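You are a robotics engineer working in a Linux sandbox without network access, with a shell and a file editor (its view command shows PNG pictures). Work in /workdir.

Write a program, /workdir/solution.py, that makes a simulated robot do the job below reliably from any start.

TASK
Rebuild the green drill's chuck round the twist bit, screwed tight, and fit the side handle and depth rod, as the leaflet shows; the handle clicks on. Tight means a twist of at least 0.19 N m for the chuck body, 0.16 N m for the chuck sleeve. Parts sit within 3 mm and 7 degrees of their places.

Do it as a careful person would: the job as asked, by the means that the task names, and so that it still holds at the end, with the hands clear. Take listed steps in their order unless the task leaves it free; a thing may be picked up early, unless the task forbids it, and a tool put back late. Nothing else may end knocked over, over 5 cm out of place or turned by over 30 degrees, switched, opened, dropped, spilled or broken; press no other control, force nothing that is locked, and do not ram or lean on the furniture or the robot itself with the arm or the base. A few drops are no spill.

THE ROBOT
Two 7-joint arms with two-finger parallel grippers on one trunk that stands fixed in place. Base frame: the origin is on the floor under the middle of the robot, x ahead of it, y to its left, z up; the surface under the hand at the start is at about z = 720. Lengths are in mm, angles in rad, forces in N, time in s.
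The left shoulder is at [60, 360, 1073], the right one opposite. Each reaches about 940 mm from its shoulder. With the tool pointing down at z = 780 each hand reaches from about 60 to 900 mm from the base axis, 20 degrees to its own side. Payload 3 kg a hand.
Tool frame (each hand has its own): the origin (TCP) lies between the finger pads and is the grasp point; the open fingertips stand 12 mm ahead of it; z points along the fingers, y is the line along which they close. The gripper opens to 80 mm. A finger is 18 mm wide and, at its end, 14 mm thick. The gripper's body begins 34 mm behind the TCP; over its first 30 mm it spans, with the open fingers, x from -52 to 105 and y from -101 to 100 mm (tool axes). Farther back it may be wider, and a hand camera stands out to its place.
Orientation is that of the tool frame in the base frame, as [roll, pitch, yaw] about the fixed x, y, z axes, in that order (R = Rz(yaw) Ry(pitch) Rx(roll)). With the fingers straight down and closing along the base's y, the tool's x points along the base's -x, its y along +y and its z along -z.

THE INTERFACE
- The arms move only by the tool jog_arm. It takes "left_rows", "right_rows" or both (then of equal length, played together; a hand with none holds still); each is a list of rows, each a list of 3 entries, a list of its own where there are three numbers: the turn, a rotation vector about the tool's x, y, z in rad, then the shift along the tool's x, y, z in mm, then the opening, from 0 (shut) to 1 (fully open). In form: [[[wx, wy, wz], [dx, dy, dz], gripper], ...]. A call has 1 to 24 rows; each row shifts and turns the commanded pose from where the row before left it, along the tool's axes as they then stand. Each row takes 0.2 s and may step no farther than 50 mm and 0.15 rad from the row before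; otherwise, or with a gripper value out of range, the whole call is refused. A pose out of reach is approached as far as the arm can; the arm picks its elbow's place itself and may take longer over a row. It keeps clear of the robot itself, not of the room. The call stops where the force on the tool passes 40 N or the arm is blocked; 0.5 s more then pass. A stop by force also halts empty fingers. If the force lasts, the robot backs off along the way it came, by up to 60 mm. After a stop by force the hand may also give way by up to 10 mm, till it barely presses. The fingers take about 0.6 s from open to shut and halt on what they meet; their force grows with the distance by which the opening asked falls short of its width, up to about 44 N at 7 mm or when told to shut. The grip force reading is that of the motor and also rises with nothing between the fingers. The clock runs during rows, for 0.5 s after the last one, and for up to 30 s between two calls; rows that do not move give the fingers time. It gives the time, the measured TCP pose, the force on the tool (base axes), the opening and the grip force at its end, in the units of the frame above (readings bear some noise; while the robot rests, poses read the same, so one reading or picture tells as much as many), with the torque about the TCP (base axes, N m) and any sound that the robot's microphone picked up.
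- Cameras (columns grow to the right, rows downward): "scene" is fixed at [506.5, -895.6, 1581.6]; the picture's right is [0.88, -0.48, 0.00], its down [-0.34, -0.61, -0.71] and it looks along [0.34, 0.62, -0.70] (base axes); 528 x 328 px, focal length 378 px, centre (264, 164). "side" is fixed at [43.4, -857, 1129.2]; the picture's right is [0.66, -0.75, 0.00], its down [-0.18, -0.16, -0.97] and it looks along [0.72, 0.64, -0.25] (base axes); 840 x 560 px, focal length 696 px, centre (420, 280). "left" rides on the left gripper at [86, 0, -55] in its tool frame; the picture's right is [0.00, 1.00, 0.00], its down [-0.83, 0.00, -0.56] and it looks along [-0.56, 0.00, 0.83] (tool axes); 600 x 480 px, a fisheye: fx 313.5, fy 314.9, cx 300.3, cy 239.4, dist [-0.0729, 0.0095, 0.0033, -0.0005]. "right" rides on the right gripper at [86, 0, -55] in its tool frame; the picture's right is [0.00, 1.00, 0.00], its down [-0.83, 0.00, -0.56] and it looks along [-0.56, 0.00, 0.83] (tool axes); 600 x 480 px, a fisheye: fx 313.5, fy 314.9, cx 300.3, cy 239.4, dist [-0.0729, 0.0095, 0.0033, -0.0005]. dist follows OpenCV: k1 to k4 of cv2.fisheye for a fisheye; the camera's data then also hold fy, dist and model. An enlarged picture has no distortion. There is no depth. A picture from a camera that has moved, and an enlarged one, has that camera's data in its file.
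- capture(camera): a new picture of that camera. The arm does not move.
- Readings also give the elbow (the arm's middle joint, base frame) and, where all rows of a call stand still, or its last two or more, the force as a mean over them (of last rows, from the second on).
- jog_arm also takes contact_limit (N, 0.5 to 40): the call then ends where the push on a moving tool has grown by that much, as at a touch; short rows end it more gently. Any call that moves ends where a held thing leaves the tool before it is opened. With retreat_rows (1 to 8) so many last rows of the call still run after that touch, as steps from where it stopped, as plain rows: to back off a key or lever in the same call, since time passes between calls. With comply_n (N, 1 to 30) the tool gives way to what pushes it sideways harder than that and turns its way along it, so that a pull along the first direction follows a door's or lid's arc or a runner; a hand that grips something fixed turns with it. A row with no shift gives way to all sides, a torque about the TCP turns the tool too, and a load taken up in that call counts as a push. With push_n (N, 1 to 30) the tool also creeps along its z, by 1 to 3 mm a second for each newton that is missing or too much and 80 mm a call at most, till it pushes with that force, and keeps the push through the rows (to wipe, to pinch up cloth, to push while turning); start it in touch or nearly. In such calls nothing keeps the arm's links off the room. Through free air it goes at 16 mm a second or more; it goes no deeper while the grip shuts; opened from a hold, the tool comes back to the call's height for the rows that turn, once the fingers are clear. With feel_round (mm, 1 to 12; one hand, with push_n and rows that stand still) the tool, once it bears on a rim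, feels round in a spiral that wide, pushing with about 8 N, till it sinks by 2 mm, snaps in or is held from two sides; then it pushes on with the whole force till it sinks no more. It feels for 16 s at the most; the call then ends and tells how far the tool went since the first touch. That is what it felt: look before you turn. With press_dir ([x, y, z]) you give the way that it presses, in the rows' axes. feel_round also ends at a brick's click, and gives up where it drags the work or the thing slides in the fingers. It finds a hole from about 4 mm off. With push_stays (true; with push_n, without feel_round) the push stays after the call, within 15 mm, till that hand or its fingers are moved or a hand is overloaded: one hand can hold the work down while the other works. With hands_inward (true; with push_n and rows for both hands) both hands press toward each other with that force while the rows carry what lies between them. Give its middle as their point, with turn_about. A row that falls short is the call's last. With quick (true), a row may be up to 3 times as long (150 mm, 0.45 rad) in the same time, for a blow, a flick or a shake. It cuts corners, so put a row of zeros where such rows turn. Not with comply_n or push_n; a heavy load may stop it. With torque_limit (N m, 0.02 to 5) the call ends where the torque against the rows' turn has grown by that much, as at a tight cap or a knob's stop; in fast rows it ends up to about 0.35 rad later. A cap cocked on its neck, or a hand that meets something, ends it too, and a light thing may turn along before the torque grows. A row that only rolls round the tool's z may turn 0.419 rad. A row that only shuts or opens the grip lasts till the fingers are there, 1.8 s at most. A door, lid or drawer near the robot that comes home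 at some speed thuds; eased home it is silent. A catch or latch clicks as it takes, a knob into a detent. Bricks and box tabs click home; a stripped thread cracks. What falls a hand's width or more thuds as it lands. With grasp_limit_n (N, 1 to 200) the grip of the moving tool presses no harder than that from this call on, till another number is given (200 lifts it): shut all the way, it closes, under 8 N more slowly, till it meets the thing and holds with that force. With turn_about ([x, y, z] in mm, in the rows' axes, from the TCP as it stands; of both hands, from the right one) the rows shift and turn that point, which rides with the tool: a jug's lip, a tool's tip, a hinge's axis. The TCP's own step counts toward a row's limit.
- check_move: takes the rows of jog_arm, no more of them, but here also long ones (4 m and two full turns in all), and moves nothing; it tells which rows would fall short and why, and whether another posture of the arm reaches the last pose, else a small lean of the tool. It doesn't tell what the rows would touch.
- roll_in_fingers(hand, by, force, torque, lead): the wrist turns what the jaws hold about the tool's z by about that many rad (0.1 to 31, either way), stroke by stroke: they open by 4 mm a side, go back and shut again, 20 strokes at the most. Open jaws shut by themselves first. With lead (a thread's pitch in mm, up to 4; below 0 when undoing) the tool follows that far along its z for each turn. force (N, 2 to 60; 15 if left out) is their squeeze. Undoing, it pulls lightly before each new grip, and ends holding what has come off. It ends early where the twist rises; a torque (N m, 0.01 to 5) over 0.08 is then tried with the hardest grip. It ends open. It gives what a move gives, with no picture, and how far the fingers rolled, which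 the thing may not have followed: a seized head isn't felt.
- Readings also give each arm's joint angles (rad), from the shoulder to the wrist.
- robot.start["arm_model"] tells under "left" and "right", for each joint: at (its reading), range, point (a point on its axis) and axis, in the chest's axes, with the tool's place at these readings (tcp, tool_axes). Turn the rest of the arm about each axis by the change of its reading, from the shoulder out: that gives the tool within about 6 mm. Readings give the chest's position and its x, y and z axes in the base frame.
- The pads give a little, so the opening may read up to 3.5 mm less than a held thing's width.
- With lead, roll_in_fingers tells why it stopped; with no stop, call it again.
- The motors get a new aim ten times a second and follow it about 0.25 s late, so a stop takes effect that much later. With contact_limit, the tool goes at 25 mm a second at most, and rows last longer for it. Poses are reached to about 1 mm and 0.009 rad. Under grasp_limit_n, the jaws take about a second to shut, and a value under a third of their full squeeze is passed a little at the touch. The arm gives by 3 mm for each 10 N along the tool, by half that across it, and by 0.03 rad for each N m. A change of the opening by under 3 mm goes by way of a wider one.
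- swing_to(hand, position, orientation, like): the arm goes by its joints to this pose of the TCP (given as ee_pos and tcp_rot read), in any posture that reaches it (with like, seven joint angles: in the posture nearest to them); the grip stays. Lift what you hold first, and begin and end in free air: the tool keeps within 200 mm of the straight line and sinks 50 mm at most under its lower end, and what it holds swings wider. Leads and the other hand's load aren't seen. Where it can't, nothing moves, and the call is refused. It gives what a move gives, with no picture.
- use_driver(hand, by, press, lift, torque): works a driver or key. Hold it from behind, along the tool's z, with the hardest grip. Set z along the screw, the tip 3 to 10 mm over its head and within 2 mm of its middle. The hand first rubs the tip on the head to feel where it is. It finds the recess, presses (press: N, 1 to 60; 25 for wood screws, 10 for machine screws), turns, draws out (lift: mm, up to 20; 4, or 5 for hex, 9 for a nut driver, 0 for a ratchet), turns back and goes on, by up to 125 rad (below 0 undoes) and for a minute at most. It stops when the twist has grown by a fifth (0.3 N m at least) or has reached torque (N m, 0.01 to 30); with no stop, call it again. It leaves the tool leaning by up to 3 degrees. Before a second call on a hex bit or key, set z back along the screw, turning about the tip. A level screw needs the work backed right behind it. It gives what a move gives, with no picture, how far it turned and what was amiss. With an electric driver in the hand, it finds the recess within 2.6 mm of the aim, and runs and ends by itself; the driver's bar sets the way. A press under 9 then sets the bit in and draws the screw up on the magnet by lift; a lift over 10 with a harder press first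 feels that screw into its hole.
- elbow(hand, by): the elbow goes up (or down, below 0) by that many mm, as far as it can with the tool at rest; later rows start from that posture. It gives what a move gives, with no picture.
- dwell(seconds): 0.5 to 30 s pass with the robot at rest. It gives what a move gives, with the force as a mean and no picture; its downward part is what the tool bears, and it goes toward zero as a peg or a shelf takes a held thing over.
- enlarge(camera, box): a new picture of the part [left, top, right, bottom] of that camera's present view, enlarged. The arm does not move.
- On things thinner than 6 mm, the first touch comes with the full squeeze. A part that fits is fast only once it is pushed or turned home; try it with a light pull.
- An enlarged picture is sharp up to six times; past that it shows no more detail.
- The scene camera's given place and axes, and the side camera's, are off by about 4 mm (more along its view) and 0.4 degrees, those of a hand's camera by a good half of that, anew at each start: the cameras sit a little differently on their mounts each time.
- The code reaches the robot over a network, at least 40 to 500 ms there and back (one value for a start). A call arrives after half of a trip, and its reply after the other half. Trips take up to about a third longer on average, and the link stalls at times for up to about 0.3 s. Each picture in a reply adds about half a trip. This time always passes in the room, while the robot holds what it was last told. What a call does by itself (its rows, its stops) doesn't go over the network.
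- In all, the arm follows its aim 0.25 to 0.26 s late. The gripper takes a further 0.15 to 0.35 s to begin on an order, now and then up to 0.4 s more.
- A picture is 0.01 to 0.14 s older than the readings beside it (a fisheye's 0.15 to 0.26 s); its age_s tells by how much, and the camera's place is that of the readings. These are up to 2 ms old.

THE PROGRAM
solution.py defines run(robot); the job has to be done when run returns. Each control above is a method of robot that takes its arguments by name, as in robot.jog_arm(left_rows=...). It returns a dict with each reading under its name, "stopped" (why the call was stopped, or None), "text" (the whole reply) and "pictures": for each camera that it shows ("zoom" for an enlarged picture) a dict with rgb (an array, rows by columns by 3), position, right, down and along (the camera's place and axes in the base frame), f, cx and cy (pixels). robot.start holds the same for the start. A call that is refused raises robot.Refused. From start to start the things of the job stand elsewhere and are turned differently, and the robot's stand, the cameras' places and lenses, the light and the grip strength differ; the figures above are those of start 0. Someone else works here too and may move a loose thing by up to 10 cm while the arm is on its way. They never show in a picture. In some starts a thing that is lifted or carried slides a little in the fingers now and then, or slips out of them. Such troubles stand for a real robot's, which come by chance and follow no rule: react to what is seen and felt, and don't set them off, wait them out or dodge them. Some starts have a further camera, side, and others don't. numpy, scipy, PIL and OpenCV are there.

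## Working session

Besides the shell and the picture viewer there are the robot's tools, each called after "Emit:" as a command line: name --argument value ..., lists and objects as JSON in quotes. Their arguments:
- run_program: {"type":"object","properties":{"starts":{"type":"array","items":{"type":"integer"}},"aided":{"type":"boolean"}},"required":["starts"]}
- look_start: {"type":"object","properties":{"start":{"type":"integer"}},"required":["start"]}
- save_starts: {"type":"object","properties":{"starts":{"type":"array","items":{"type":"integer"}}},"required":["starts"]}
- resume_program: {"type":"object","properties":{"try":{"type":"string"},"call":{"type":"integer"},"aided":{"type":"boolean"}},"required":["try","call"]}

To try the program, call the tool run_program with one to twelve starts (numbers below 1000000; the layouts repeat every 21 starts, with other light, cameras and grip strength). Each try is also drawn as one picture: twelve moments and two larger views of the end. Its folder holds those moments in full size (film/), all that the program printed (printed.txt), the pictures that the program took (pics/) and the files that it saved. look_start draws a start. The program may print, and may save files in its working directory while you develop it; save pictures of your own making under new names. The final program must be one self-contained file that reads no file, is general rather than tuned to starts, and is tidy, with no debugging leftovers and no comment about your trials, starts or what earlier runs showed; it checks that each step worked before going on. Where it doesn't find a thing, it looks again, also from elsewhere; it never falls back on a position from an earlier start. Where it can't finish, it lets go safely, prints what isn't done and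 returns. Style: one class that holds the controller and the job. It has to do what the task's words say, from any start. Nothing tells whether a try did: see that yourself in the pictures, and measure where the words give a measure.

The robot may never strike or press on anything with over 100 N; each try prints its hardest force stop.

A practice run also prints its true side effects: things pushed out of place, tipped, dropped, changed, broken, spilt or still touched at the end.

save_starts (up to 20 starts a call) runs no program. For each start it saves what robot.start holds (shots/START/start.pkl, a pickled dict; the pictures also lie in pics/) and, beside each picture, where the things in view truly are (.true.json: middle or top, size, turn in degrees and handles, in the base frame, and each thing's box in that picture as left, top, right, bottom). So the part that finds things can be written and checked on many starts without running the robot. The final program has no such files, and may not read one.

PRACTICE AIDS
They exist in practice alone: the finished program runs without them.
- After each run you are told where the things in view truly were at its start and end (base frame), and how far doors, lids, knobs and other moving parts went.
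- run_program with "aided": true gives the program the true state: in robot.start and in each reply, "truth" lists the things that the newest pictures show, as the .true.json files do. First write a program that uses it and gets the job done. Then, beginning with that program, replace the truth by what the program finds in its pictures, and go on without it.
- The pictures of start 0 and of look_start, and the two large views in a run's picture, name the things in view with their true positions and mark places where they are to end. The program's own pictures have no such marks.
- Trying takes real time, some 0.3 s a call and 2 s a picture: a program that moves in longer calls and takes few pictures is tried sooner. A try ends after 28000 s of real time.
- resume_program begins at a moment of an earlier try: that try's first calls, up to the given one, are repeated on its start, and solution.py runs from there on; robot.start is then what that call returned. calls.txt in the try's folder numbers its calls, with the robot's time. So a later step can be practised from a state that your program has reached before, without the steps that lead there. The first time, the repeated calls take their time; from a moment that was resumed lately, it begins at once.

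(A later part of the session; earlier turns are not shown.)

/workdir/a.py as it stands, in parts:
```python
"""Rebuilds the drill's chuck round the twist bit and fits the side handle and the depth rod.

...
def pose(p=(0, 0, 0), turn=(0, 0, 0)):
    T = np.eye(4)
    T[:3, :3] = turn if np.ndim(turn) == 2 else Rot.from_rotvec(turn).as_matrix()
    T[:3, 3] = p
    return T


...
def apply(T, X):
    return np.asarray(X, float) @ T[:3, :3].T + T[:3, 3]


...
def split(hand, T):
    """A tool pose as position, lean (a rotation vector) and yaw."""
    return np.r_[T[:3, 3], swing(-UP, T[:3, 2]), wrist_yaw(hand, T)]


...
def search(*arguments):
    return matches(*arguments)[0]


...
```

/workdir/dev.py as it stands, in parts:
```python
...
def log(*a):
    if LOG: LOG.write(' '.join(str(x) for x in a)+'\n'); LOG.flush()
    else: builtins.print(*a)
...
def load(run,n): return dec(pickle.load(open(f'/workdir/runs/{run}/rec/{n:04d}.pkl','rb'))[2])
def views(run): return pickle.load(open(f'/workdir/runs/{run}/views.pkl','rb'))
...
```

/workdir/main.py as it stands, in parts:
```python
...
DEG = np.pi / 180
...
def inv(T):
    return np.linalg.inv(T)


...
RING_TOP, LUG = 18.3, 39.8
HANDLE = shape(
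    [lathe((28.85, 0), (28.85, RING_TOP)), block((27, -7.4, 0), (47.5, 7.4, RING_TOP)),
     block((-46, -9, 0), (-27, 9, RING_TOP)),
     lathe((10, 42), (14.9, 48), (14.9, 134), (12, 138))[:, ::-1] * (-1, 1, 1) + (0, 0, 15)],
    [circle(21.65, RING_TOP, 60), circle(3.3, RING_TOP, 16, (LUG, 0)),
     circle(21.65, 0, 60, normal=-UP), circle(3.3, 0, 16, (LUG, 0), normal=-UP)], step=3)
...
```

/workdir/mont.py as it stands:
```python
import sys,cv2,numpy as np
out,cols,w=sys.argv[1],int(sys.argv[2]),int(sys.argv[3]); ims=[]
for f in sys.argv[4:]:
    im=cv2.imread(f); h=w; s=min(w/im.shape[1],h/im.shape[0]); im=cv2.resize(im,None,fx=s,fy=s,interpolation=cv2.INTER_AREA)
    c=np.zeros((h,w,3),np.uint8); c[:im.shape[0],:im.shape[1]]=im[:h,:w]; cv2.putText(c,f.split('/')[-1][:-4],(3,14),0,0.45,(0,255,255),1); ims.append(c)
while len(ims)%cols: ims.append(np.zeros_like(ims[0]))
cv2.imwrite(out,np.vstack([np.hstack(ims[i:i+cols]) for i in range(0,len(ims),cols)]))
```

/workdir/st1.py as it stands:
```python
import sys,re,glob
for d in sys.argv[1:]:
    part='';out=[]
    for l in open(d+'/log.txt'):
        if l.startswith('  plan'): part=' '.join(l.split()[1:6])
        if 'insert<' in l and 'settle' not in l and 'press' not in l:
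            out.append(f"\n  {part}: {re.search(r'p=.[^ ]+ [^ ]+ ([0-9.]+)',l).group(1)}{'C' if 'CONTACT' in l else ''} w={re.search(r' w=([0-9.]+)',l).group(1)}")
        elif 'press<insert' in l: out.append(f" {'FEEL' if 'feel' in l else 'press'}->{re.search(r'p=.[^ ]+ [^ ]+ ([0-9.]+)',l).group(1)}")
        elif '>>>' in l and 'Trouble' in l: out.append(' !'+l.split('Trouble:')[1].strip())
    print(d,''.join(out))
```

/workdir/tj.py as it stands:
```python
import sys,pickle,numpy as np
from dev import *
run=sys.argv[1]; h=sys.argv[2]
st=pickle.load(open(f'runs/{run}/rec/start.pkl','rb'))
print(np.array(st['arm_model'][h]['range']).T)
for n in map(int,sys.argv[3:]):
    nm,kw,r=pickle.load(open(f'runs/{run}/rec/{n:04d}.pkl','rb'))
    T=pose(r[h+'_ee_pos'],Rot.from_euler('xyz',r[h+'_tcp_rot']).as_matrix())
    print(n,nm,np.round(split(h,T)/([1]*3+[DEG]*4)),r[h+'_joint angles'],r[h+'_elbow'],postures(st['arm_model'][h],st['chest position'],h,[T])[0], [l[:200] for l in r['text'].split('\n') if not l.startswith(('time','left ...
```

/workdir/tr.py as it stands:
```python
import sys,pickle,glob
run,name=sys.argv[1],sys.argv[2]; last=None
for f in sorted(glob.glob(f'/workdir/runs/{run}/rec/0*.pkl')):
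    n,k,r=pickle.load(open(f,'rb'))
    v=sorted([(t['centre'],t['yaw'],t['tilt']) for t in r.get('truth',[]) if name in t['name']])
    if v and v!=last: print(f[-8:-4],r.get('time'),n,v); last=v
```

```bash
cd /workdir; awk '/^#40[5-9] /{p=1} /^#49[0-9] /{exit} p' runs/035_start78/log.txt | grep -v "back_off\|travel<park" | awk '/refit_hold/{c++; if(c>4) next} !/refit_hold/{c=0} {print}' | cut -c1-215
```

```text
#405 t=756.0 take<fetch  left=3 cl=5 p=[821.1 178.6 833.9] F=[-0.5 -0.5 0.3] Mz=0.01 w=28.4  
#406 t=757.2 grip<take  left=1 grasp_limit_n=200 p=[820.9 178.5 833.9] F=[0.4 0.1 -0.4] Mz=0.04 w=5.2  
#407 t=760.0 fetch<fit_rod  left=11 p=[820.9 178.4 877.0] F=[0.0 -0.2 -0.1] Mz=0.0 w=5.2  
#408 t=765.7 travel<carry  left=24 p=[645.6 -21.5 1033.0] F=[0.4 0.9 -0.1] Mz=0.0 w=5.2  
#409 t=767.8 travel<carry  left=7 p=[645.8 -72.4 1062.2] F=[-1.1 -0.5 -1.5] Mz=0.01 w=5.2  
#410 t=773.3 travel<side_views  right=24 p=[692.4 -221.1 1097.2] F=[-0.1 -0.3 -0.1] Mz=-0.04 w=80.1  
#411 t=774.3 travel<side_views  right=2 p=[695.3 -218.4 1098.4] F=[-0.2 -0.7 -0.1] Mz=0.03 w=80.1  
  fit 413 side_views SLEEVE [778.68 -30.07 955.72] yaw0.1 tilt0.0 share=0.81 err[-1.3 -0.1  0.7] true yaw-124.0 tilt0 z[955.0, 991.0]
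  fit 416 refit_hold ROD [656.72 -71.99 957.84] yaw-170.5 tilt0.6 share=0.67 err[0.3 0.5 4.3] true yaw-19.0 tilt0 z[953.0, 1078.0]
  fit 416 refit_hold ROD [656.72 -71.93 953.31] yaw-170.7 tilt0.5 share=0.81 err[ 0.3  0.5 -0.2] true yaw-19.0 tilt0 z[953.0, 1078.0]
  fit 416 refit_hold ROD [656.73 -71.94 953.28] yaw-170.5 tilt0.5 share=0.80 err[ 0.4  0.5 -0.2] true yaw-19.0 tilt0 z[953.0, 1078.0]
  fit 416 refit_hold ROD [656.34 -70.48 948.01] yaw-171.2 tilt0.5 share=0.60 err[ 0.2  0.9 -5.5] true yaw-19.0 tilt0 z[953.0, 1078.0]
#419 t=785.6 travel<carry  left=5 p=[770.9 -70.5 1060.1] F=[0.1 -0.1 -0.8] Mz=0.0 w=5.2  
#420 t=786.8 settle<insert  left=3 cl=8 p=[770.8 -71.3 1050.0] F=[-0.7 -0.1 0.2] Mz=0.02 w=5.2  
#421 t=788.5 insert<fit_rod  left=19 cl=3 p=[770.1 -71.5 1045.3] F=[0.2 0.0 1.2] Mz=0.0 w=5.2  stopped in row 5: CONTACT
#422 t=789.9 press<insert  left=4 push_n=3 p=[770.1 -71.1 1045.2] F=[-0.3 -0.8 3.7] Mz=-0.02 w=5.2  
#423 t=806.7 press<insert  left=4 push_n=3 feel_round=3 p=[772.8 -71.2 1044.4] F=[0.0 0.7 -0.3] Mz=0.01 w=5.2  the left tool went since the first touch: [2.9 0.0 -0.9]
  fit 426 refit_hold ROD [774.77 -69.97 941.15] yaw-169.2 tilt5.4 share=0.40 err[ 0.7 -0.7  4.4] true yaw-13.0 tilt2 z[936.0, 1061.0]
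  fit 426 refit_hold ROD [774.77 -69.92 937.31] yaw-169.3 tilt5.4 share=0.48 err[ 0.7 -0.6  0.5] true yaw-13.0 tilt2 z[936.0, 1061.0]
  fit 426 refit_hold ROD [778.47 -69.26 936.14] yaw-169.4 tilt3.0 share=0.49 err[ 1.7 -0.5 -0.4] true yaw-13.0 tilt2 z[936.0, 1061.0]
  fit 426 refit_hold ROD [785.62 -68.27 932.54] yaw-169.0 tilt0.7 share=0.41 err[ 5.1  0.2 -4. ] true yaw-13.0 tilt2 z[936.0, 1061.0]
>>> 426 Trouble: the depth rod does not go in.
#427 t=814.1 travel<carry  left=12 p=[649.5 -74.9 1078.6] F=[-0.3 0.9 0.1] Mz=0.01 w=5.2 cpu2.9 
#428 t=819.6 travel<side_views  right=24 p=[690.8 -223.9 1097.2] F=[0.9 1.1 0.2] Mz=0.01 w=80.1  
#429 t=820.7 travel<side_views  right=2 p=[694.8 -220.2 1098.1] F=[-0.1 -0.1 -0.8] Mz=0.02 w=80.1  
  fit 431 side_views SLEEVE [778.72 -30.05 955.29] yaw0.1 tilt0.0 share=0.83 err[-1.3 -0.1  0.3] true yaw-124.0 tilt0 z[955.0, 991.0]
  fit 434 refit_hold ROD [654.19 -74.15 959.34] yaw-167.9 tilt0.1 share=0.41 err[ 12.2   2.  -10.2] true yaw-14.0 tilt21 z[970.0, 1094.0]
  fit 434 refit_hold ROD [641.67 -76.53 956.54] yaw-167.9 tilt5.4 share=0.39 err[  5.5   0.7 -13.2] true yaw-14.0 tilt21 z[970.0, 1094.0]
  fit 434 refit_hold ROD [647.23 -75.1  950.01] yaw-168.3 tilt4.5 share=0.43 err[ 10.1   1.6 -19.7] true yaw-14.0 tilt21 z[970.0, 1094.0]
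  fit 434 refit_hold ROD [649.73 -74.52 947.22] yaw-168.2 tilt2.3 share=0.43 err[ 10.3   1.7 -22.3] true yaw-14.0 tilt21 z[970.0, 1094.0]
#437 t=834.8 travel<carry  left=6 p=[775.0 -68.5 1079.5] F=[0.5 0.9 -0.4] Mz=0.01 w=5.2  
#438 t=836.0 settle<insert  left=3 cl=8 p=[775.5 -70.4 1068.3] F=[-0.9 -0.5 -0.5] Mz=0.01 w=5.2  
#439 t=840.4 insert<fit_rod  left=19 cl=3 p=[776.1 -70.4 1030.3] F=[-0.3 0.6 0.3] Mz=-0.01 w=5.2  
#440 t=841.8 press<fit_rod  left=4 push_n=10 p=[776.3 -70.8 1013.2] F=[-0.2 -0.7 -0.1] Mz=-0.01 w=5.2  
#441 t=843.0 grip<let_go  left=1 grasp_limit_n=200 p=[776.2 -70.8 1013.7] F=[0.1 -0.1 0.3] Mz=0.0 w=22.0  heard: thud
#442 t=844.3 lift<let_go  left=3 p=[775.4 -70.3 1033.8] F=[-0.4 0.7 -0.4] Mz=0.0 w=22.0  
  fit 444 sits ROD [780.89 -69.27 913.56] yaw-168.6 tilt0.0 share=0.11 err[144.9  -2.3 250.1] true yaw94.0 tilt93 z[713.0, 739.0]
#445 t=846.7 lift<sits  left=2 p=[775.2 -71.1 1048.4] F=[0.4 -0.4 0.6] Mz=-0.01 w=22.0  
  fit 447 sits ROD [781.07 -70.09 906.09] yaw-168.6 tilt0.0 share=0.07 err[145.1  -3.1 242.6] true yaw94.0 tilt93 z[713.0, 739.0]
#448 t=849.0 lift<sits  left=2 p=[774.5 -70.3 1063.6] F=[-0.7 0.9 -0.2] Mz=-0.02 w=22.0  
  fit 450 sits ROD [781.16 -70.48 906.85] yaw-168.6 tilt0.0 share=0.10 err[145.2  -3.4 243.3] true yaw94.0 tilt93 z[713.0, 739.0]
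#451 t=851.5 lift<sits  left=2 p=[775.1 -70.0 1078.7] F=[0.7 -0.4 -1.3] Mz=-0.01 w=22.0  
>>> 451 Trouble: the depth rod does not stay in its place.
#454 t=860.2 unwind<park swing_to hand=left p=[480.2 379.8 1033.8] F=[-1.6 -0.2 0.1] Mz=-0.01 w=32.3  
#455 t=864.6 travel<near_views  right=18 p=[780.5 -69.3 1056.8] F=[0.0 -0.4 0.3] Mz=0.03 w=80.1  
#458 t=871.1 travel<near_views  right=22 p=[781.0 -69.5 1056.2] F=[-0.4 0.2 0.5] Mz=0.0 w=80.1  
  fit 460 <genexpr> ROD [781.92 -70.75 912.59] yaw-88.6 tilt0.3 share=0.24 err[146.1  -3.5 249.1] true yaw94.0 tilt93 z[713.0, 739.0]
  fit 460 <genexpr> ROD [779.68 -71.26 922.58] yaw-91.0 tilt26.0 share=0.38 err[118.7   7.  252.8] true yaw94.0 tilt93 z[713.0, 739.0]
  fit 460 <genexpr> ROD [784.68 -71.23 928.77] yaw-88.6 tilt24.2 share=0.42 err[123.   -3.8 259.8] true yaw94.0 tilt93 z[713.0, 739.0]
  fit 460 <genexpr> ROD [780.61 -66.35 919.9 ] yaw-85.9 tilt27.8 share=0.40 err[132.6 -25.9 249.2] true yaw94.0 tilt93 z[713.0, 739.0]
#461 t=876.8 travel<look_over  right=16 p=[620.3 -70.5 932.9] F=[0.6 0.2 -0.2] Mz=0.0 w=0.0  
#464 t=880.7 travel<near_views  right=6 p=[632.6 -65.2 795.4] F=[0.2 0.2 0.1] Mz=-0.02 w=80.0  
#467 t=885.3 travel<near_views  right=13 p=[632.5 -65.9 795.2] F=[-0.7 0.7 -1.2] Mz=0.03 w=80.0  
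  fit 470 <genexpr> ROD [699.02 -70.66 729.55] yaw176.0 tilt93.1 share=0.81 err[0.8 0.7 0.1] true yaw94.0 tilt93 z[713.0, 739.0]
  plan depth rod left grip 3 at [ 589.  -63.  735.   -4.  -52.    0. -184.] to [ 771.  -73. 1016.   15.  -38.    0.   21.] True 2.08 0.71 cpu0.6
#472 t=896.9 travel<take  left=24 p=[538.1 144.0 892.2] F=[-0.8 0.4 0.3] Mz=0.01 w=28.3  
#473 t=901.9 travel<take  left=22 p=[589.3 -62.6 766.1] F=[-0.2 -0.3 0.1] Mz=-0.01 w=28.3  
  fit 476 take ROD [698.28 -72.62 729.75] yaw175.9 tilt93.1 share=0.80 err[ 0.  -1.2  0.3] true yaw94.0 tilt93 z[713.0, 739.0]
#477 t=904.5 settle<take  left=1 cl=8 p=[588.7 -63.6 766.4] F=[-0.8 0.2 0.2] Mz=0.02 w=28.3  
#478 t=905.3 settle<take  left=1 cl=8 p=[588.4 -64.2 766.1] F=[-0.5 0.3 -0.3] Mz=-0.01 w=28.3  
#479 t=906.1 settle<take  left=1 cl=8 p=[588.8 -65.5 767.1] F=[-0.3 0.6 0.1] Mz=-0.01 w=28.3  
#480 t=906.9 settle<take  left=1 cl=8 p=[588.4 -64.2 765.8] F=[0.4 0.0 -0.2] Mz=0.02 w=28.3  
#481 t=908.7 take<fetch  left=6 cl=5 p=[588.4 -64.8 739.2] F=[-0.5 -0.5 0.0] Mz=-0.01 w=28.3  
#482 t=911.2 take<fetch  left=9 cl=2 p=[587.8 -65.3 734.6] F=[-0.1 -0.3 0.4] Mz=0.01 w=28.3  stopped in row 9: CONTACT
#483 t=912.4 grip<take  left=1 grasp_limit_n=200 p=[587.9 -65.3 734.6] F=[-0.6 0.3 0.4] Mz=0.0 w=5.3  
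#484 t=914.0 fetch<fit_rod  left=5 p=[587.4 -64.5 779.4] F=[0.8 0.5 -0.2] Mz=-0.02 w=5.3  
#485 t=920.8 travel<carry  left=24 p=[599.9 -76.9 857.0] F=[-1.1 -0.3 -1.1] Mz=-0.02 w=5.3  
#486 t=926.2 travel<carry  left=24 p=[623.0 -85.8 883.8] F=[0.2 -0.8 0.5] Mz=-0.01 w=5.6  
#487 t=927.4 travel<carry  left=2 p=[641.6 -77.6 859.6] F=[-0.5 -0.8 -0.8] Mz=-0.02 w=0.1  stopped in row 2: the held thing left the tool; the commanded pose is now the measured one
>>> 487 Trouble: the depth rod slipped out of the fingers.
```

```bash
cd /workdir; python st1.py runs/028_* runs/035_* runs/02[356]_* | grep "depth rod" | sed 's/depth rod//' | cut -c1-150; echo; python st1.py runs/028_* runs/035_* runs/02[356]_* | grep "twist bit" | sed 's/twist bit//'| cut -c1-150; grep "fit 434" runs/035_start78/log.txt | cut -c1-110; ls runs/035_start78/ov | grep "^04[123]"
```

```text
   left grip 3: 1044.6C w=4.7 press->1044.5 FEEL->1043.2 !the depth rod does not go in.
   left grip 3: 1013.3C w=4.6
   left grip 3: 1016.2 w=5.1
   left grip 3: 1015.1C w=5.2
   left grip 3: 1025.2C w=4.8
   left grip 3: 1016.1C w=4.8
   left grip 3: 1014.4C w=4.9
  chuck sleeve left grip 0: 991.5C w=41.7 press->978.4 !the  slipped out of the fingers. !the depth rod had to be moved into the open. !the depth rod 
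   right grip 5: 1010.4C w=4.5
   left grip 3: 1014.8C w=5.2
   left grip 3: 1015.5C w=4.9
   right grip 3: 874.3 w=5.1 press->868.0 FEEL->856.9 FEEL->845.2 FEEL->842.2
   left grip 3: 1015.1C w=4.9
   left grip 3: 1014.8C w=4.9
   left grip 3: 1015.0C w=4.8
   left grip 3: 1014.8C w=5.0
   left grip 3: 1014.2C w=4.7
   left grip 3: 1045.3C w=5.2 press->1045.2 FEEL->1044.4 !the depth rod does not go in.
   left grip 3: 1030.3 w=5.2 !the depth rod does not stay in its place. !the depth rod slipped out of the fingers. !the depth rod is nowhere to be see
   right grip 3: 1015.5C w=5.0
   left grip 3: 1015.2 w=5.0
   left grip 3: 1021.0C w=5.1
   left grip 3: 1016.3C w=5.6
   left grip 2: 1021.2 w=5.4
   left grip 3: 1016.1C w=5.2
   left grip 2: 1029.2C w=5.0 press->1020.5
   left grip 3: 1047.6C w=5.4 press->1047.5 FEEL->1046.1 !the depth rod does not go in.
   left grip 3: 1016.6C w=5.3
   right grip 0: 870.8C w=5.3 press->870.5 FEEL->840.6
  chuck sleeve right grip 0: 978.8C w=42.1 !the  slipped out of the fingers. !the depth rod had to be moved into the open. !the depth rod is not where
   right grip 5: 1043.7C w=4.8 press->1043.9 FEEL->1013.1
  chuck sleeve right grip 0: 992.2C w=41.8 press->980.1 !the  slipped (induced).
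   right grip 3: 1015.9C w=4.9
  chuck sleeve right grip 0: 978.8C w=41.9 !the  slipped (induced). !the depth rod had to be drawn into the open. !the depth rod had to be drawn into 
   right grip 7: 1012.2C w=5.1
   left grip 3: 1014.3C w=5.2

   left grip 0: 1037.3C w=5.1
   left grip 0: 1036.5C w=5.0
   left grip 0: 1050.3C w=5.2 press->1037.5
   left grip 0: 1035.9C w=5.3
   left grip 0: 1036.5C w=5.2
   left grip 0: 1039.2C w=5.3 !the chuck sleeve slipped out of the fingers.
   left grip 0: 1040.7C w=5.0 !the chuck sleeve slipped out of the fingers.
   left grip 0: 1037.3C w=5.4 !the twist bit does not stay in its place.
   left grip 0: 1036.0C w=5.3
   left grip 0: 1037.7C w=5.5 !the chuck sleeve is not where it was. !the chuck sleeve had to be drawn into the open.
   left grip 0: 1038.6C w=5.3
   left grip 0: 1037.8C w=5.3
   left grip 0: 1035.5C w=5.1
   left grip 0: 1037.1C w=5.6
   left grip 0: 1037.6C w=5.5 !the chuck sleeve slipped out of the fingers.
   left grip 0: 1047.5C w=5.3
   left grip 0: 1036.8C w=5.2
  chuck jaw right grip 7: 1003.5C w=5.2 press->994.6 !the  slipped out of the fingers.
   left grip 4: 1058.1C w=4.6 press->1057.7 FEEL->1055.7 FEEL->1053.6 FEEL->1050.4 !the twist bit does not go in.
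   left grip 4: 1034.2C w=4.6 press->1034.0 FEEL->1030.3
   left grip 0: 1051.2C w=5.3 press->1041.3
   left grip 0: 1037.3C w=5.5
   left grip 0: 1036.8C w=5.3
  chuck jaw right grip 8: 1001.3C w=5.4 press->991.4 !the  slipped out of the fingers. !the twist bit had to be moved into the open.
   left grip 9: 1044.0C w=4.9 press->1030.8
  chuck jaw right grip 8: 989.6 w=5.6 !the  slipped out of the fingers.
   right grip 3: 1047.3C w=4.8 press->1046.9 FEEL->1032.9
  chuck jaw right grip 8: 989.3 w=5.2 !the  slipped (induced). !the twist bit had to be moved into the open.
   left grip 10: 1042.3C w=4.6 press->1042.2 FEEL->1040.6 !the twist bit does not stay in its place. !the twist bit is nowhere to be seen. !the twist 
  chuck jaw right grip 8: 999.4C w=5.4 press->990.1 !the  slipped (induced).
   left grip 4: 1023.4C w=4.5
  chuck jaw right grip 7: 1001.8C w=5.9 press->992.3 !the  slipped (induced). !the twist bit had to be drawn into the open. !the twist bit had to be m
   left grip 4: 1027.7C w=5.0
  chuck jaw right grip 7: 1003.9C w=5.2 press->1003.7 FEEL->990.7 !the  slipped (induced). !the twist bit had to be drawn into the open. !the twist bi
  chuck jaw right grip 7: 994.6C w=5.5 !the  slipped (induced). !the twist bit had to be drawn into the open. !the twist bit had to be drawn into the 
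   left grip 4: 1042.8C w=4.8 press->1040.5 FEEL->1024.8
  fit 434 refit_hold ROD [654.19 -74.15 959.34] yaw-167.9 tilt0.1 share=0.41 err[ 12.2   2.  -10.2] true yaw-1
  fit 434 refit_hold ROD [641.67 -76.53 956.54] yaw-167.9 tilt5.4 share=0.39 err[  5.5   0.7 -13.2] true yaw-1
  fit 434 refit_hold ROD [647.23 -75.1  950.01] yaw-168.3 tilt4.5 share=0.43 err[ 10.1   1.6 -19.7] true yaw-1
  fit 434 refit_hold ROD [649.73 -74.52 947.22] yaw-168.2 tilt2.3 share=0.43 err[ 10.3   1.7 -22.3] true yaw-1
  fit 434 refit_hold ROD [653.87 -73.58 944.46] yaw-168.2 tilt0.4 share=0.42 err[ 11.6   2.  -25. ] true yaw-1
  fit 434 refit_hold ROD [652.69 -73.81 940.79] yaw-168.2 tilt0.4 share=0.40 err[ 11.    1.9 -28.7] true yaw-1
  fit 434 refit_hold ROD [663.33 -71.86 937.1 ] yaw-168.0 tilt4.5 share=0.45 err[ 16.5   3.  -32.6] true yaw-1
  fit 434 refit_hold ROD [665.34 -71.45 933.92] yaw-168.1 tilt5.7 share=0.42 err[ 17.3   3.2 -35.9] true yaw-1
  fit 434 refit_hold ROD [638.18 -77.28 958.23] yaw-168.2 tilt8.5 share=0.43 err[  5.2   0.5 -12. ] true yaw-1
  fit 434 refit_hold ROD [643.36 -76.15 955.26] yaw-167.9 tilt4.9 share=0.39 err[  6.5   1.  -14.5] true yaw-1
  fit 434 refit_hold ROD [646.75 -75.69 951.17] yaw-168.0 tilt3.7 share=0.39 err[  8.7   1.2 -18.5] true yaw-1
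  fit 434 refit_hold ROD [650.72 -74.34 947.14] yaw-168.2 tilt1.9 share=0.45 err[ 10.8   1.8 -22.4] true yaw-1
  fit 434 refit_hold ROD [653.58 -73.85 945.03] yaw-168.2 tilt0.3 share=0.41 err[ 11.3   1.9 -24.5] true yaw-1
  fit 434 refit_hold ROD [657.05 -73.41 941.62] yaw-168.1 tilt2.3 share=0.40 err[ 12.6   2.1 -27.9] true yaw-1
  fit 434 refit_hold ROD [661.64 -72.31 937.64] yaw-168.1 tilt4.4 share=0.42 err[ 14.9   2.6 -32. ] true yaw-1
  fit 434 refit_hold ROD [667.   -71.12 934.3 ] yaw-168.2 tilt6.8 share=0.42 err[ 17.8   3.3 -35.6] true yaw-1
0413_side_views_SLEEVE0.jpg
0416_refit_hold_ROD0.jpg
0416_refit_hold_ROD1.jpg
0416_refit_hold_ROD2.jpg
0426_refit_hold_ROD0.jpg
0426_refit_hold_ROD1.jpg
0431_side_views_SLEEVE0.jpg
0434_refit_hold_ROD0.jpg
0434_refit_hold_ROD1.jpg
0434_refit_hold_ROD2.jpg
```

```bash
cd /workdir; python mont.py tmp/m.png 3 450 runs/035_start78/ov/0416* runs/035_start78/ov/0426* runs/035_start78/ov/0434*
```

```text
(no output)
```

View /workdir/tmp/m.png

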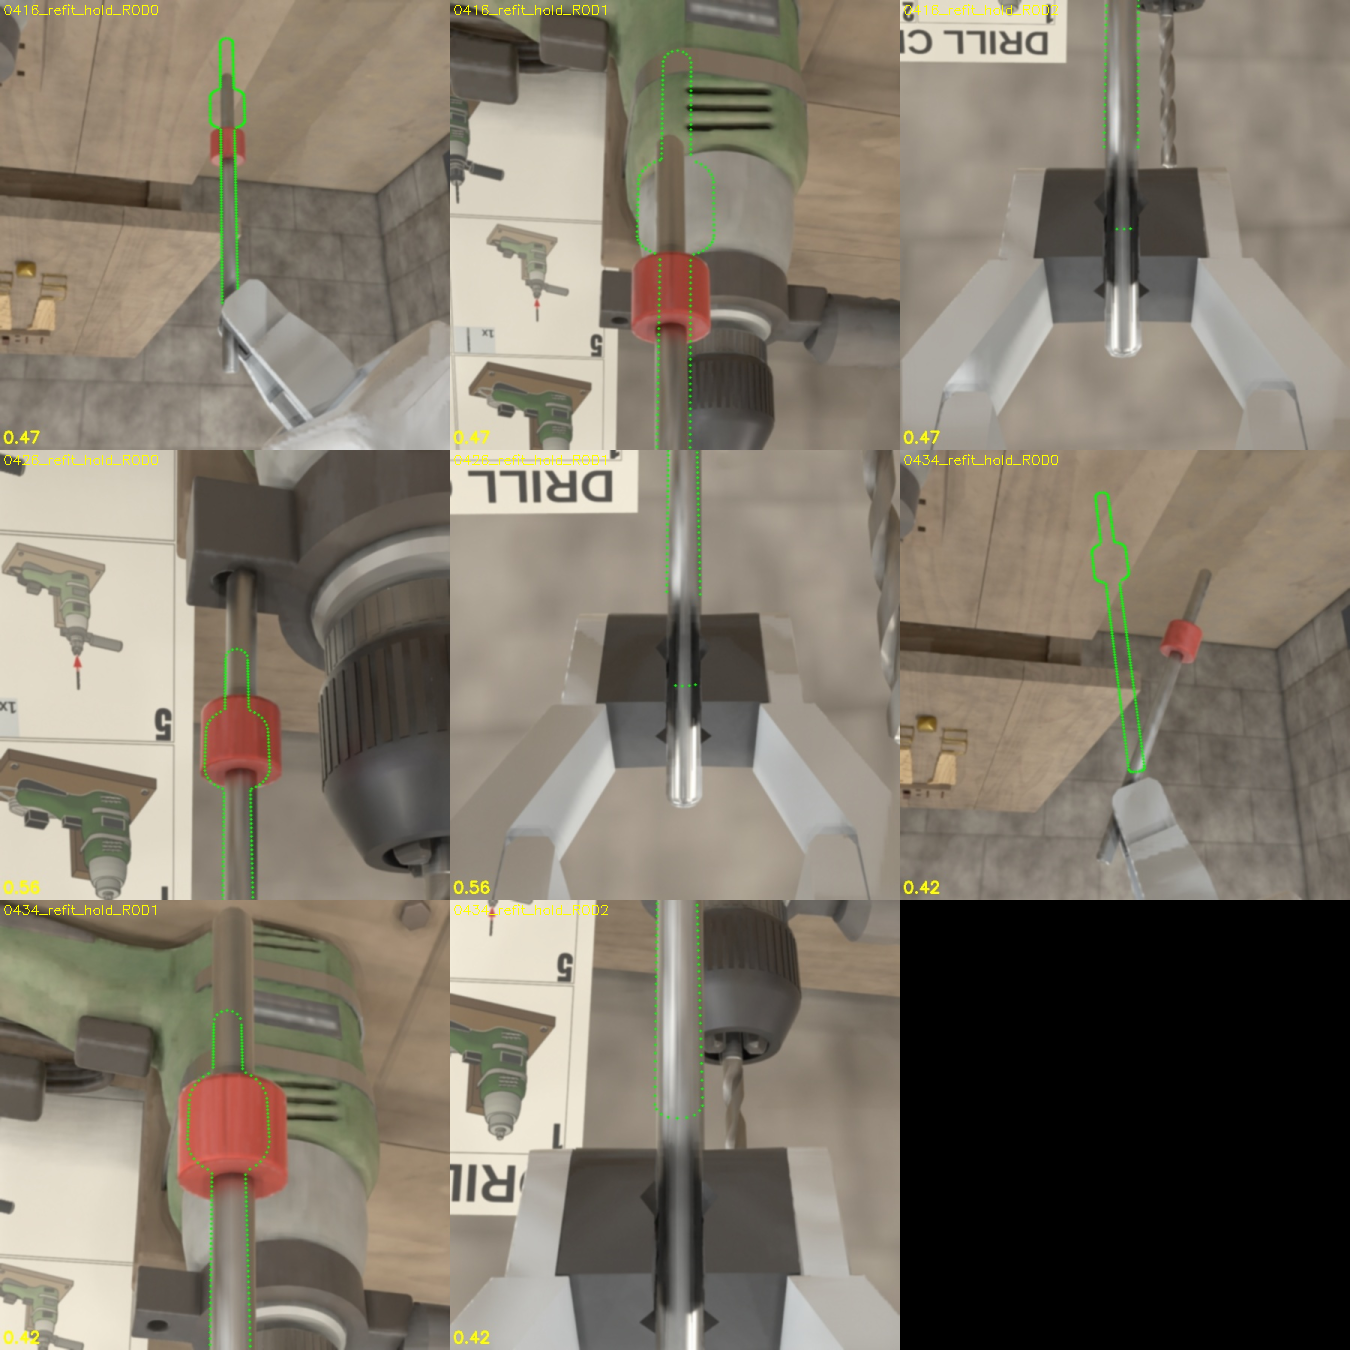

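```bash
cd /workdir; cat > k2.py <<'E'
# foot position by the readings at the start of each rod/bit insertion
from dev import *
import re
for r in sorted(glob.glob('runs/02[3568]*')+glob.glob('runs/03[5-9]*')):
    try: V=views(r[5:]); L=open(r+'/log.txt').read().split('\n')
    except Exception: continue
    for i,l in enumerate(L):
        m=re.match(r'#(\d+) t=\S+ insert<fit_(rod)  (\w+)=',l)
        if not m: continue
        n=int(m[1]); h=m[3]
        fits=[x for x in L[:i] if 'refit_hold' in x]; k=int(fits[-1].split()[1]); fits=[x for x in fits if int(x.split()[1])==k]
        best=max(fits,key=lambda x:float(re.search(r'share=(\S+)',x)[1]))
        foot=np.array(re.search(r'\[([^\]]*)\]',best)[1].split(),float); f=apply(inv(V[k]['T']),foot)
        hs=[x for x in L[:i] if 'sits HANDLE' in x][-1]; yaw=float(re.search(r'yaw(\S+)',hs)[1])
        ns=[x for x in L[:i] if 'NOSE' in x][-1]; c=np.array(re.search(r'\[([^\]]*)\]',ns)[1].split(),float)
        hole=c[:2]+LUG*np.array([np.cos(yaw*DEG),np.sin(yaw*DEG)])
        out=[]
        for q in (n-1,n):
            d=pickle.load(open(f'{r}/rec/{q:04d}.pkl','rb'))[2]; T=pose(d[h+'_ee_pos'],Rot.from_euler('xyz',d[h+'_tcp_rot']).as_matrix())
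            out.append(np.round(apply(T,f)-(*hole,c[2]-3.3),1))
        print(r[5:],n,h,*out,'MISS' if out[1][2]>-3 else '',re.search(r'err\[[^\]]*\]',best)[0])
E
python k2.py
```

```text
Traceback (most recent call last):
  File "/workdir/k2.py", line 11, in <module>
    fits=[x for x in L[:i] if 'refit_hold' in x]; k=int(fits[-1].split()[1]); fits=[x for x in fits if int(x.split()[1])==k]
                                                        ~~~~^^^^
IndexError: list index out of range
```

```bash
cd /workdir; python tr.py 035_start78 rod | tail -22 | head -14; awk '/^#487 /{p=1} /^#640 /{exit} p' runs/035_start78/log.txt | grep "fit\|look_over\|>>>\|#62[3-9]" | cut -c1-260; python tj.py 035_start78 left 484 485 486 487
```

```text
0486 926.2 jog_arm [([634.0, -82.0, 797.0], -131.0, 0)]
0487 927.4 jog_arm [([634.0, -82.0, 781.0], -131.0, 1)]
0488 928.6 jog_arm [([634.0, -82.0, 783.0], -131.0, 0)]
0624 1184.3 jog_arm [([638.0, -81.0, 782.0], -131.0, 4)]
0625 1185.1 jog_arm [([643.0, -81.0, 782.0], -131.0, 9)]
0627 1187.8 jog_arm [([564.0, -84.0, 726.0], -64.0, 95)]
0647 1218.7 jog_arm [([564.0, -85.0, 726.0], -60.0, 95)]
0648 1220.3 jog_arm [([565.0, -85.0, 770.0], -60.0, 95)]
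0649 1224.4 jog_arm [([599.0, 16.0, 771.0], -118.0, 95)]
0652 1228.2 jog_arm [([599.0, 17.0, 734.0], -125.0, 94)]
0653 1230.9 jog_arm [([599.0, 17.0, 727.0], -127.0, 94)]
0654 1232.1 jog_arm [([599.0, 17.0, 726.0], -132.0, 93)]
0665 1253.6 jog_arm [([599.0, 17.0, 726.0], -131.0, 93)]
0666 1255.2 jog_arm [([600.0, 17.0, 770.0], -132.0, 93)]
>>> 487 Trouble: the depth rod slipped out of the fingers.
#490 t=936.0 travel<look_over  right=12 p=[551.8 -73.1 933.1] F=[-0.8 -0.2 0.2] Mz=-0.01 w=0.0  
  fit 499 <genexpr> ROD [ 890.45 -309.91  729.72] yaw-80.6 tilt93.1 share=0.41 err[ 266.6 -289.5  -56.7] true yaw-131.0 tilt0 z[720.0, 845.0]
  fit 499 <genexpr> ROD [ 907.46 -428.79  724.57] yaw-49.5 tilt78.7 share=0.51 err[ 255.5 -288.2  -46.2] true yaw-131.0 tilt0 z[720.0, 845.0]
  fit 499 <genexpr> ROD [ 891.85 -311.62  727.8 ] yaw21.8 tilt89.4 share=0.62 err[ 264.3 -291.8  -54.6] true yaw-131.0 tilt0 z[720.0, 845.0]
  fit 499 <genexpr> ROD [ 893.29 -308.74  722.63] yaw117.0 tilt83.9 share=0.50 err[ 263.7 -288.7  -53.7] true yaw-131.0 tilt0 z[720.0, 845.0]
  fit 499 <genexpr> ROD [ 909.56 -434.14  724.18] yaw-72.3 tilt85.8 share=0.48 err[ 264.2 -290.8  -54.2] true yaw-131.0 tilt0 z[720.0, 845.0]
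  fit 506 <genexpr> ROD [ 894.97 -359.23  729.82] yaw-81.1 tilt93.1 share=0.40 err[ 270.7 -338.9  -56.6] true yaw-131.0 tilt0 z[720.0, 845.0]
  fit 506 <genexpr> ROD [ 911.26 -479.89  725.73] yaw-49.4 tilt84.6 share=0.48 err[ 270.5 -336.   -51.4] true yaw-131.0 tilt0 z[720.0, 845.0]
  fit 506 <genexpr> ROD [ 916.   -477.26  720.55] yaw-44.2 tilt83.4 share=0.52 err[ 269.  -334.6  -55.2] true yaw-131.0 tilt0 z[720.0, 845.0]
  fit 506 <genexpr> ROD [ 916.8  -480.83  720.13] yaw-61.6 tilt74.3 share=0.47 err[ 261.2 -342.7  -46. ] true yaw-131.0 tilt0 z[720.0, 845.0]
  fit 506 <genexpr> ROD [ 897.58 -354.43  726.1 ] yaw100.7 tilt84.9 share=0.48 err[ 270.3 -334.3  -51.4] true yaw-131.0 tilt0 z[720.0, 845.0]
#507 t=966.7 travel<look_over  right=21 p=[539.9 -331.6 1065.5] F=[-0.6 0.2 -0.1] Mz=-0.03 w=0.0  
  fit 516 <genexpr> ROD [ 877.64 -203.29  729.67] yaw-87.9 tilt93.1 share=0.37 err[ 245.9 -183.7  -56.8] true yaw-131.0 tilt0 z[720.0, 845.0]
  fit 516 <genexpr> ROD [ 888.88 -326.21  724.09] yaw-13.9 tilt89.8 share=0.52 err[ 248.  -182.1  -58.7] true yaw-131.0 tilt0 z[720.0, 845.0]
  fit 516 <genexpr> ROD [ 882.87 -201.55  715.52] yaw91.6 tilt80.5 share=0.53 err[ 246.6 -181.2  -57.2] true yaw-131.0 tilt0 z[720.0, 845.0]
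  fit 516 <genexpr> ROD [ 876.67 -323.44  746.85] yaw79.4 tilt99.7 share=0.62 err[ 245.1 -179.9  -46.6] true yaw-131.0 tilt0 z[720.0, 845.0]
  fit 516 <genexpr> ROD [ 852.8  -212.69  751.57] yaw-73.3 tilt107.9 share=0.37 err[ 241.4 -185.7  -50.6] true yaw-131.0 tilt0 z[720.0, 845.0]
#518 t=986.1 travel<look_over  left=7 p=[539.5 219.2 1065.4] F=[0.2 0.5 0.1] Mz=0.01 w=0.3  
  fit 529 <genexpr> ROD [ 889.52 -304.91  729.95] yaw-80.7 tilt93.1 share=0.39 err[ 265.6 -284.5  -56.5] true yaw-131.0 tilt0 z[720.0, 845.0]
  fit 529 <genexpr> ROD [ 884.73 -298.76  725.09] yaw89.6 tilt84.7 share=0.44 err[ 252.2 -279.   -52.1] true yaw-131.0 tilt0 z[720.0, 845.0]
  fit 529 <genexpr> ROD [ 902.15 -420.43  720.15] yaw-77.7 tilt79.9 share=0.31 err[ 256.1 -278.1  -51.8] true yaw-131.0 tilt0 z[720.0, 845.0]
  fit 529 <genexpr> ROD [ 894.22 -303.85  724.08] yaw86.9 tilt77.1 share=0.49 err[ 254.1 -282.5  -44.9] true yaw-131.0 tilt0 z[720.0, 845.0]
  fit 529 <genexpr> ROD [ 885.77 -298.24  730.53] yaw160.9 tilt88.3 share=0.48 err[ 258.7 -278.3  -50.6] true yaw-131.0 tilt0 z[720.0, 845.0]
#530 t=1007.5 travel<look_over  right=9 p=[830.1 -289.6 1023.8] F=[0.2 0.1 0.3] Mz=0.0 w=0.0  
  fit 539 <genexpr> ROD [ 901.86 -409.09  730.01] yaw93.9 tilt93.1 share=0.31 err[ 263.6 -264.8  -56.4] true yaw-131.0 tilt0 z[720.0, 845.0]
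  fit 539 <genexpr> ROD [ 902.4  -401.45  727.04] yaw-55.8 tilt84.9 share=0.56 err[ 256.6 -258.3  -50.4] true yaw-131.0 tilt0 z[720.0, 845.0]
  fit 539 <genexpr> ROD [ 879.59 -282.45  722.74] yaw84.9 tilt82.7 share=0.28 err[ 252.3 -262.1  -52.4] true yaw-131.0 tilt0 z[720.0, 845.0]
  fit 539 <genexpr> ROD [ 884.29 -401.52  748.09] yaw89.1 tilt101.4 share=0.30 err[ 248.7 -258.3  -47.3] true yaw-131.0 tilt0 z[720.0, 845.0]
  fit 539 <genexpr> ROD [ 872.94 -281.02  744.7 ] yaw-51.2 tilt98.0 share=0.53 err[ 253.5 -259.2  -47. ] true yaw-131.0 tilt0 z[720.0, 845.0]
  fit 546 <genexpr> ROD [ 886.21 -341.83  729.77] yaw93.6 tilt93.1 share=0.45 err[ 248.3 -197.5  -56.7] true yaw-131.0 tilt0 z[720.0, 845.0]
  fit 546 <genexpr> ROD [ 877.99 -225.04  724.15] yaw75.6 tilt81.2 share=0.39 err[ 247.6 -204.7  -49.3] true yaw-131.0 tilt0 z[720.0, 845.0]
  fit 546 <genexpr> ROD [ 881.69 -348.4   745.38] yaw68.8 tilt99.1 share=0.56 err[ 249.3 -204.7  -47.6] true yaw-131.0 tilt0 z[720.0, 845.0]
  fit 546 <genexpr> ROD [ 895.54 -336.27  723.49] yaw-99.6 tilt85.8 share=0.29 err[ 246.6 -193.8  -54.9] true yaw-131.0 tilt0 z[720.0, 845.0]
  fit 546 <genexpr> ROD [ 883.39 -226.19  727.37] yaw90.2 tilt77.8 share=0.58 err[ 245.  -205.1  -42.4] true yaw-131.0 tilt0 z[720.0, 845.0]
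#547 t=1036.2 travel<look_over  right=15 p=[580.0 -100.2 1044.3] F=[1.3 0.4 0.1] Mz=0.01 w=0.1  
#551 t=1044.6 travel<look_over  left=15 p=[761.0 189.4 1023.8] F=[0.3 0.2 -0.7] Mz=0.04 w=0.3  
  fit 560 <genexpr> ROD [526.78 244.94 729.88] yaw-87.8 tilt93.1 share=0.26 err[-104.8  264.6  -56.6] true yaw-131.0 tilt0 z[720.0, 845.0]
  fit 560 <genexpr> ROD [533.87 242.91 719.35] yaw81.1 tilt81.2 share=0.29 err[-106.5  263.5  -54.1] true yaw-131.0 tilt0 z[720.0, 845.0]
  fit 560 <genexpr> ROD [534.81 122.14 718.17] yaw-83.6 tilt81.2 share=0.31 err[-105.7  265.6  -55.3] true yaw-131.0 tilt0 z[720.0, 845.0]
  fit 560 <genexpr> ROD [521.35 229.09 726.03] yaw145.3 tilt89.6 share=0.23 err[-108.8  248.7  -56.6] true yaw-131.0 tilt0 z[720.0, 845.0]
  fit 560 <genexpr> ROD [529.04 243.32 726.54] yaw75.9 tilt75.3 share=0.26 err[-115.6  265.8  -40.6] true yaw-131.0 tilt0 z[720.0, 845.0]
  fit 568 <genexpr> ROD [ 599.52 -267.97  729.8 ] yaw86.1 tilt93.1 share=0.10 err[ -30.2 -123.7  -56.6] true yaw-131.0 tilt0 z[720.0, 845.0]
  fit 568 <genexpr> ROD [ 570.41 -262.21  770.3 ] yaw73.2 tilt112.8 share=0.10 err[ -44.4 -125.9  -36.9] true yaw-131.0 tilt0 z[720.0, 845.0]
  fit 568 <genexpr> ROD [ 600.06 -150.08  723.85] yaw80.4 tilt72.8 share=0.13 err[ -48.8 -125.9  -40.6] true yaw-131.0 tilt0 z[720.0, 845.0]
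  fit 568 <genexpr> ROD [ 576.99 -269.59  751.01] yaw78.2 tilt103.6 share=0.11 err[ -44.5 -128.2  -46.7] true yaw-131.0 tilt0 z[720.0, 845.0]
  fit 568 <genexpr> ROD [ 607.24 -147.91  724.31] yaw83.5 tilt84.5 share=0.09 err[ -33.  -127.8  -52.7] true yaw-131.0 tilt0 z[720.0, 845.0]
#569 t=1078.2 travel<look_over  right=18 p=[659.8 -480.1 1004.0] F=[0.1 -0.7 0.2] Mz=-0.02 w=0.0  
  fit 578 <genexpr> ROD [ 876.95 -357.77  729.63] yaw87.8 tilt93.1 share=0.36 err[ 245.3 -213.4  -56.8] true yaw-131.0 tilt0 z[720.0, 845.0]
  fit 578 <genexpr> ROD [ 906.47 -363.1   722.41] yaw-74.9 tilt83.7 share=0.36 err[ 256.3 -221.1  -53.7] true yaw-131.0 tilt0 z[720.0, 845.0]
  fit 578 <genexpr> ROD [ 880.15 -242.64  723.48] yaw92.4 tilt87.2 share=0.40 err[ 250.2 -222.9  -56.5] true yaw-131.0 tilt0 z[720.0, 845.0]
  fit 578 <genexpr> ROD [ 883.89 -364.8   742.74] yaw69.6 tilt96.9 share=0.54 err[ 250.3 -220.8  -47.8] true yaw-131.0 tilt0 z[720.0, 845.0]
  fit 578 <genexpr> ROD [ 884.48 -364.39  750.14] yaw90.2 tilt102.2 share=0.42 err[ 248.1 -221.3  -46.1] true yaw-131.0 tilt0 z[720.0, 845.0]
#581 t=1097.8 travel<look_over  left=6 p=[600.3 330.1 1003.8] F=[-0.6 0.3 -0.4] Mz=0.01 w=0.4  
  fit 591 <genexpr> ROD [ 905.77 -448.68  729.82] yaw93.8 tilt93.1 share=0.36 err[ 267.7 -304.4  -56.6] true yaw-131.0 tilt0 z[720.0, 845.0]
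  fit 591 <genexpr> ROD [ 900.69 -315.95  719.43] yaw110.3 tilt81.3 share=0.46 err[ 264.2 -295.7  -54.1] true yaw-131.0 tilt0 z[720.0, 845.0]
  fit 591 <genexpr> ROD [ 917.79 -437.36  718.32] yaw-84.6 tilt79.8 share=0.32 err[ 264.1 -297.1  -53.6] true yaw-131.0 tilt0 z[720.0, 845.0]
  fit 591 <genexpr> ROD [ 893.95 -327.59  726.69] yaw99.6 tilt83.1 share=0.39 err[ 264.5 -307.5  -48.8] true yaw-131.0 tilt0 z[720.0, 845.0]
  fit 591 <genexpr> ROD [ 877.89 -326.28  744.49] yaw-70.0 tilt99.4 share=0.46 err[ 260.  -303.8  -48.7] true yaw-131.0 tilt0 z[720.0, 845.0]
  fit 598 <genexpr> ROD [ 693.24 -174.58  729.66] yaw-87.3 tilt93.1 share=0.28 err[  62.2 -154.9  -56.8] true yaw-131.0 tilt0 z[720.0, 845.0]
  fit 598 <genexpr> ROD [ 701.56 -301.65  719.97] yaw-87.2 tilt82.3 share=0.29 err[  60.5 -158.1  -54.7] true yaw-131.0 tilt0 z[720.0, 845.0]
  fit 598 <genexpr> ROD [ 686.01 -172.43  747.67] yaw-74.8 tilt102.5 share=0.32 err[  63.4 -150.4  -48.9] true yaw-131.0 tilt0 z[720.0, 845.0]
  fit 598 <genexpr> ROD [ 688.72 -176.31  749.35] yaw-84.3 tilt104.6 share=0.18 err[  61.9 -154.4  -49.4] true yaw-131.0 tilt0 z[720.0, 845.0]
  fit 598 <genexpr> ROD [ 663.15 -182.66  775.43] yaw-74.1 tilt115.2 share=0.29 err[  50.3 -153.1  -34.2] true yaw-131.0 tilt0 z[720.0, 845.0]
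  fit 605 <genexpr> ROD [825.65 171.11 748.99] yaw-89.7 tilt0.7 share=0.09 err[191.7 252.3  28.5] true yaw-131.0 tilt0 z[720.0, 845.0]
  fit 605 <genexpr> ROD [821.59 164.7  752.87] yaw-89.3 tilt25.4 share=0.18 err[188.2 273.5  26.3] true yaw-131.0 tilt0 z[720.0, 845.0]
  fit 605 <genexpr> ROD [822.59 169.19 734.53] yaw-92.2 tilt24.1 share=0.18 err[201.1 228.9   8.6] true yaw-131.0 tilt0 z[720.0, 845.0]
  fit 605 <genexpr> ROD [825.12 172.19 750.24] yaw-89.3 tilt23.0 share=0.20 err[190.3 229.7  24.8] true yaw-131.0 tilt0 z[720.0, 845.0]
  fit 612 <genexpr> ROD [782.21 -70.42 912.45] yaw-88.6 tilt0.1 share=0.25 err[148.2  11.7 191.9] true yaw-131.0 tilt0 z[720.0, 845.0]
  fit 612 <genexpr> ROD [779.42 -72.24 923.4 ] yaw-91.0 tilt26.0 share=0.44 err[120.6  21.4 196.6] true yaw-131.0 tilt0 z[720.0, 845.0]
  fit 612 <genexpr> ROD [782.96 -72.3  932.13] yaw-88.6 tilt24.1 share=0.38 err[123.4   8.6 206.2] true yaw-131.0 tilt0 z[720.0, 845.0]
  fit 612 <genexpr> ROD [784.39 -65.54 920.56] yaw-85.7 tilt29.4 share=0.41 err[138.  -11.6 192. ] true yaw-131.0 tilt0 z[720.0, 845.0]
>>> 612 Trouble: the depth rod is nowhere to be seen.
#614 t=1163.6 travel<look_over  right=13 p=[552.0 -74.3 934.4] F=[0.5 0.5 -0.5] Mz=0.01 w=0.0  
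  fit 623 <genexpr> ROD [ 882.92 -286.71  729.8 ] yaw-80.2 tilt93.1 share=0.41 err[ 259.5 -266.2  -56.6] true yaw-131.0 tilt0 z[720.0, 845.0]
  fit 623 <genexpr> ROD [ 883.61 -284.52  724.68] yaw86.1 tilt83.6 share=0.44 err[ 249.9 -264.6  -51.4] true yaw-131.0 tilt0 z[720.0, 845.0]
  fit 623 <genexpr> ROD [ 883.56 -285.6   733.8 ] yaw-149.3 tilt91.9 share=0.57 err[ 258.3 -265.5  -51.2] true yaw-131.0 tilt0 z[720.0, 845.0]
  fit 623 <genexpr> ROD [ 909.69 -407.43  720.9 ] yaw-113.7 tilt83.1 share=0.54 err[ 261.7 -265.   -54.6] true yaw-131.0 tilt0 z[720.0, 845.0]
  fit 623 <genexpr> ROD [ 916.62 -406.28  720.09] yaw-72.9 tilt80.9 share=0.31 err[ 262.5 -265.9  -53. ] true yaw-131.0 tilt0 z[720.0, 845.0]
#624 t=1184.3 travel<near_views  right=24 p=[629.1 -83.0 810.3] F=[1.2 1.2 13.3] Mz=0.0 w=79.6 cpu1.7 
#625 t=1185.1 travel<near_views  right=1 p=[639.4 -82.3 809.1] F=[3.1 0.8 23.0] Mz=-0.02 w=79.6  
>>> 625 Trouble: the right hand fell short of its aim.
#626 t=1185.9 grip<back_off  right=1 grasp_limit_n=200 p=[639.4 -82.5 809.0] F=[3.7 0.2 22.9] Mz=0.0 w=79.6  
#627 t=1187.8 travel<look_over  right=6 p=[549.5 -73.5 922.6] F=[-0.4 0.7 -0.3] Mz=0.0 w=0.2  
>>> 627 Trouble: the right hand fell short of its aim.
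#628 t=1189.0 grip<back_off  right=1 grasp_limit_n=200 p=[549.9 -73.7 922.4] F=[0.1 0.3 0.2] Mz=-0.02 w=10.0  
#629 t=1190.0 travel<look_over  right=2 p=[552.0 -73.8 934.1] F=[0.4 -0.1 -0.5] Mz=-0.01 w=0.1  
  fit 639 <genexpr> ROD [628.26 -80.71 730.12] yaw-178.4 tilt93.1 share=0.61 err[1.9 1.5 0.7] true yaw-64.0 tilt95 z[712.0, 740.0]
[[-2.86 -1.73 -2.86  0.1  -2.86 -0.58 -3.65]
 [ 2.86  1.73  2.86  3.04  2.86  3.12  2.08]]
484 jog_arm [ 587.  -64.  779.   -3.  -52.    0. -184.] [0.681, 0.757, 0.047, 1.834, -1.986, 0.574, -0.675] [272.0, 179.8, 1244.8] [0.27] ["left joints allow a turn about the tool's z of: [3.142, -3.491]"]
485 jog_arm [600. -77. 857.   4. -47.   0. -88.] [0.572, 0.639, 0.192, 1.838, -1.587, 0.658, 0.504] [264.0, 211.7, 1279.5] [0.76] ["left joints allow a turn about the tool's z of: [4.014, -1.571]"]
486 jog_arm [623. -86. 884.  15. -38.   0.  21.] [0.618, 0.679, 0.183, 1.67, -1.164, 0.831, 1.958] [263.7, 194.9, 1268.3] [0.35] ["left joints allow a turn about the tool's z of: [5.585, -0.175]"]
487 jog_arm [642. -78. 860.  15. -38.   0.  21.] [0.609, 0.742, 0.157, 1.625, -1.189, 0.798, 1.965] [276.9, 194.5, 1250.2] [0.36] ["left joints allow a turn about the tool's z of: [5.585, -0.175]", 'stopped in row 2 (left hand): the held thing left the tool; the commanded pose is now the measured one']
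```

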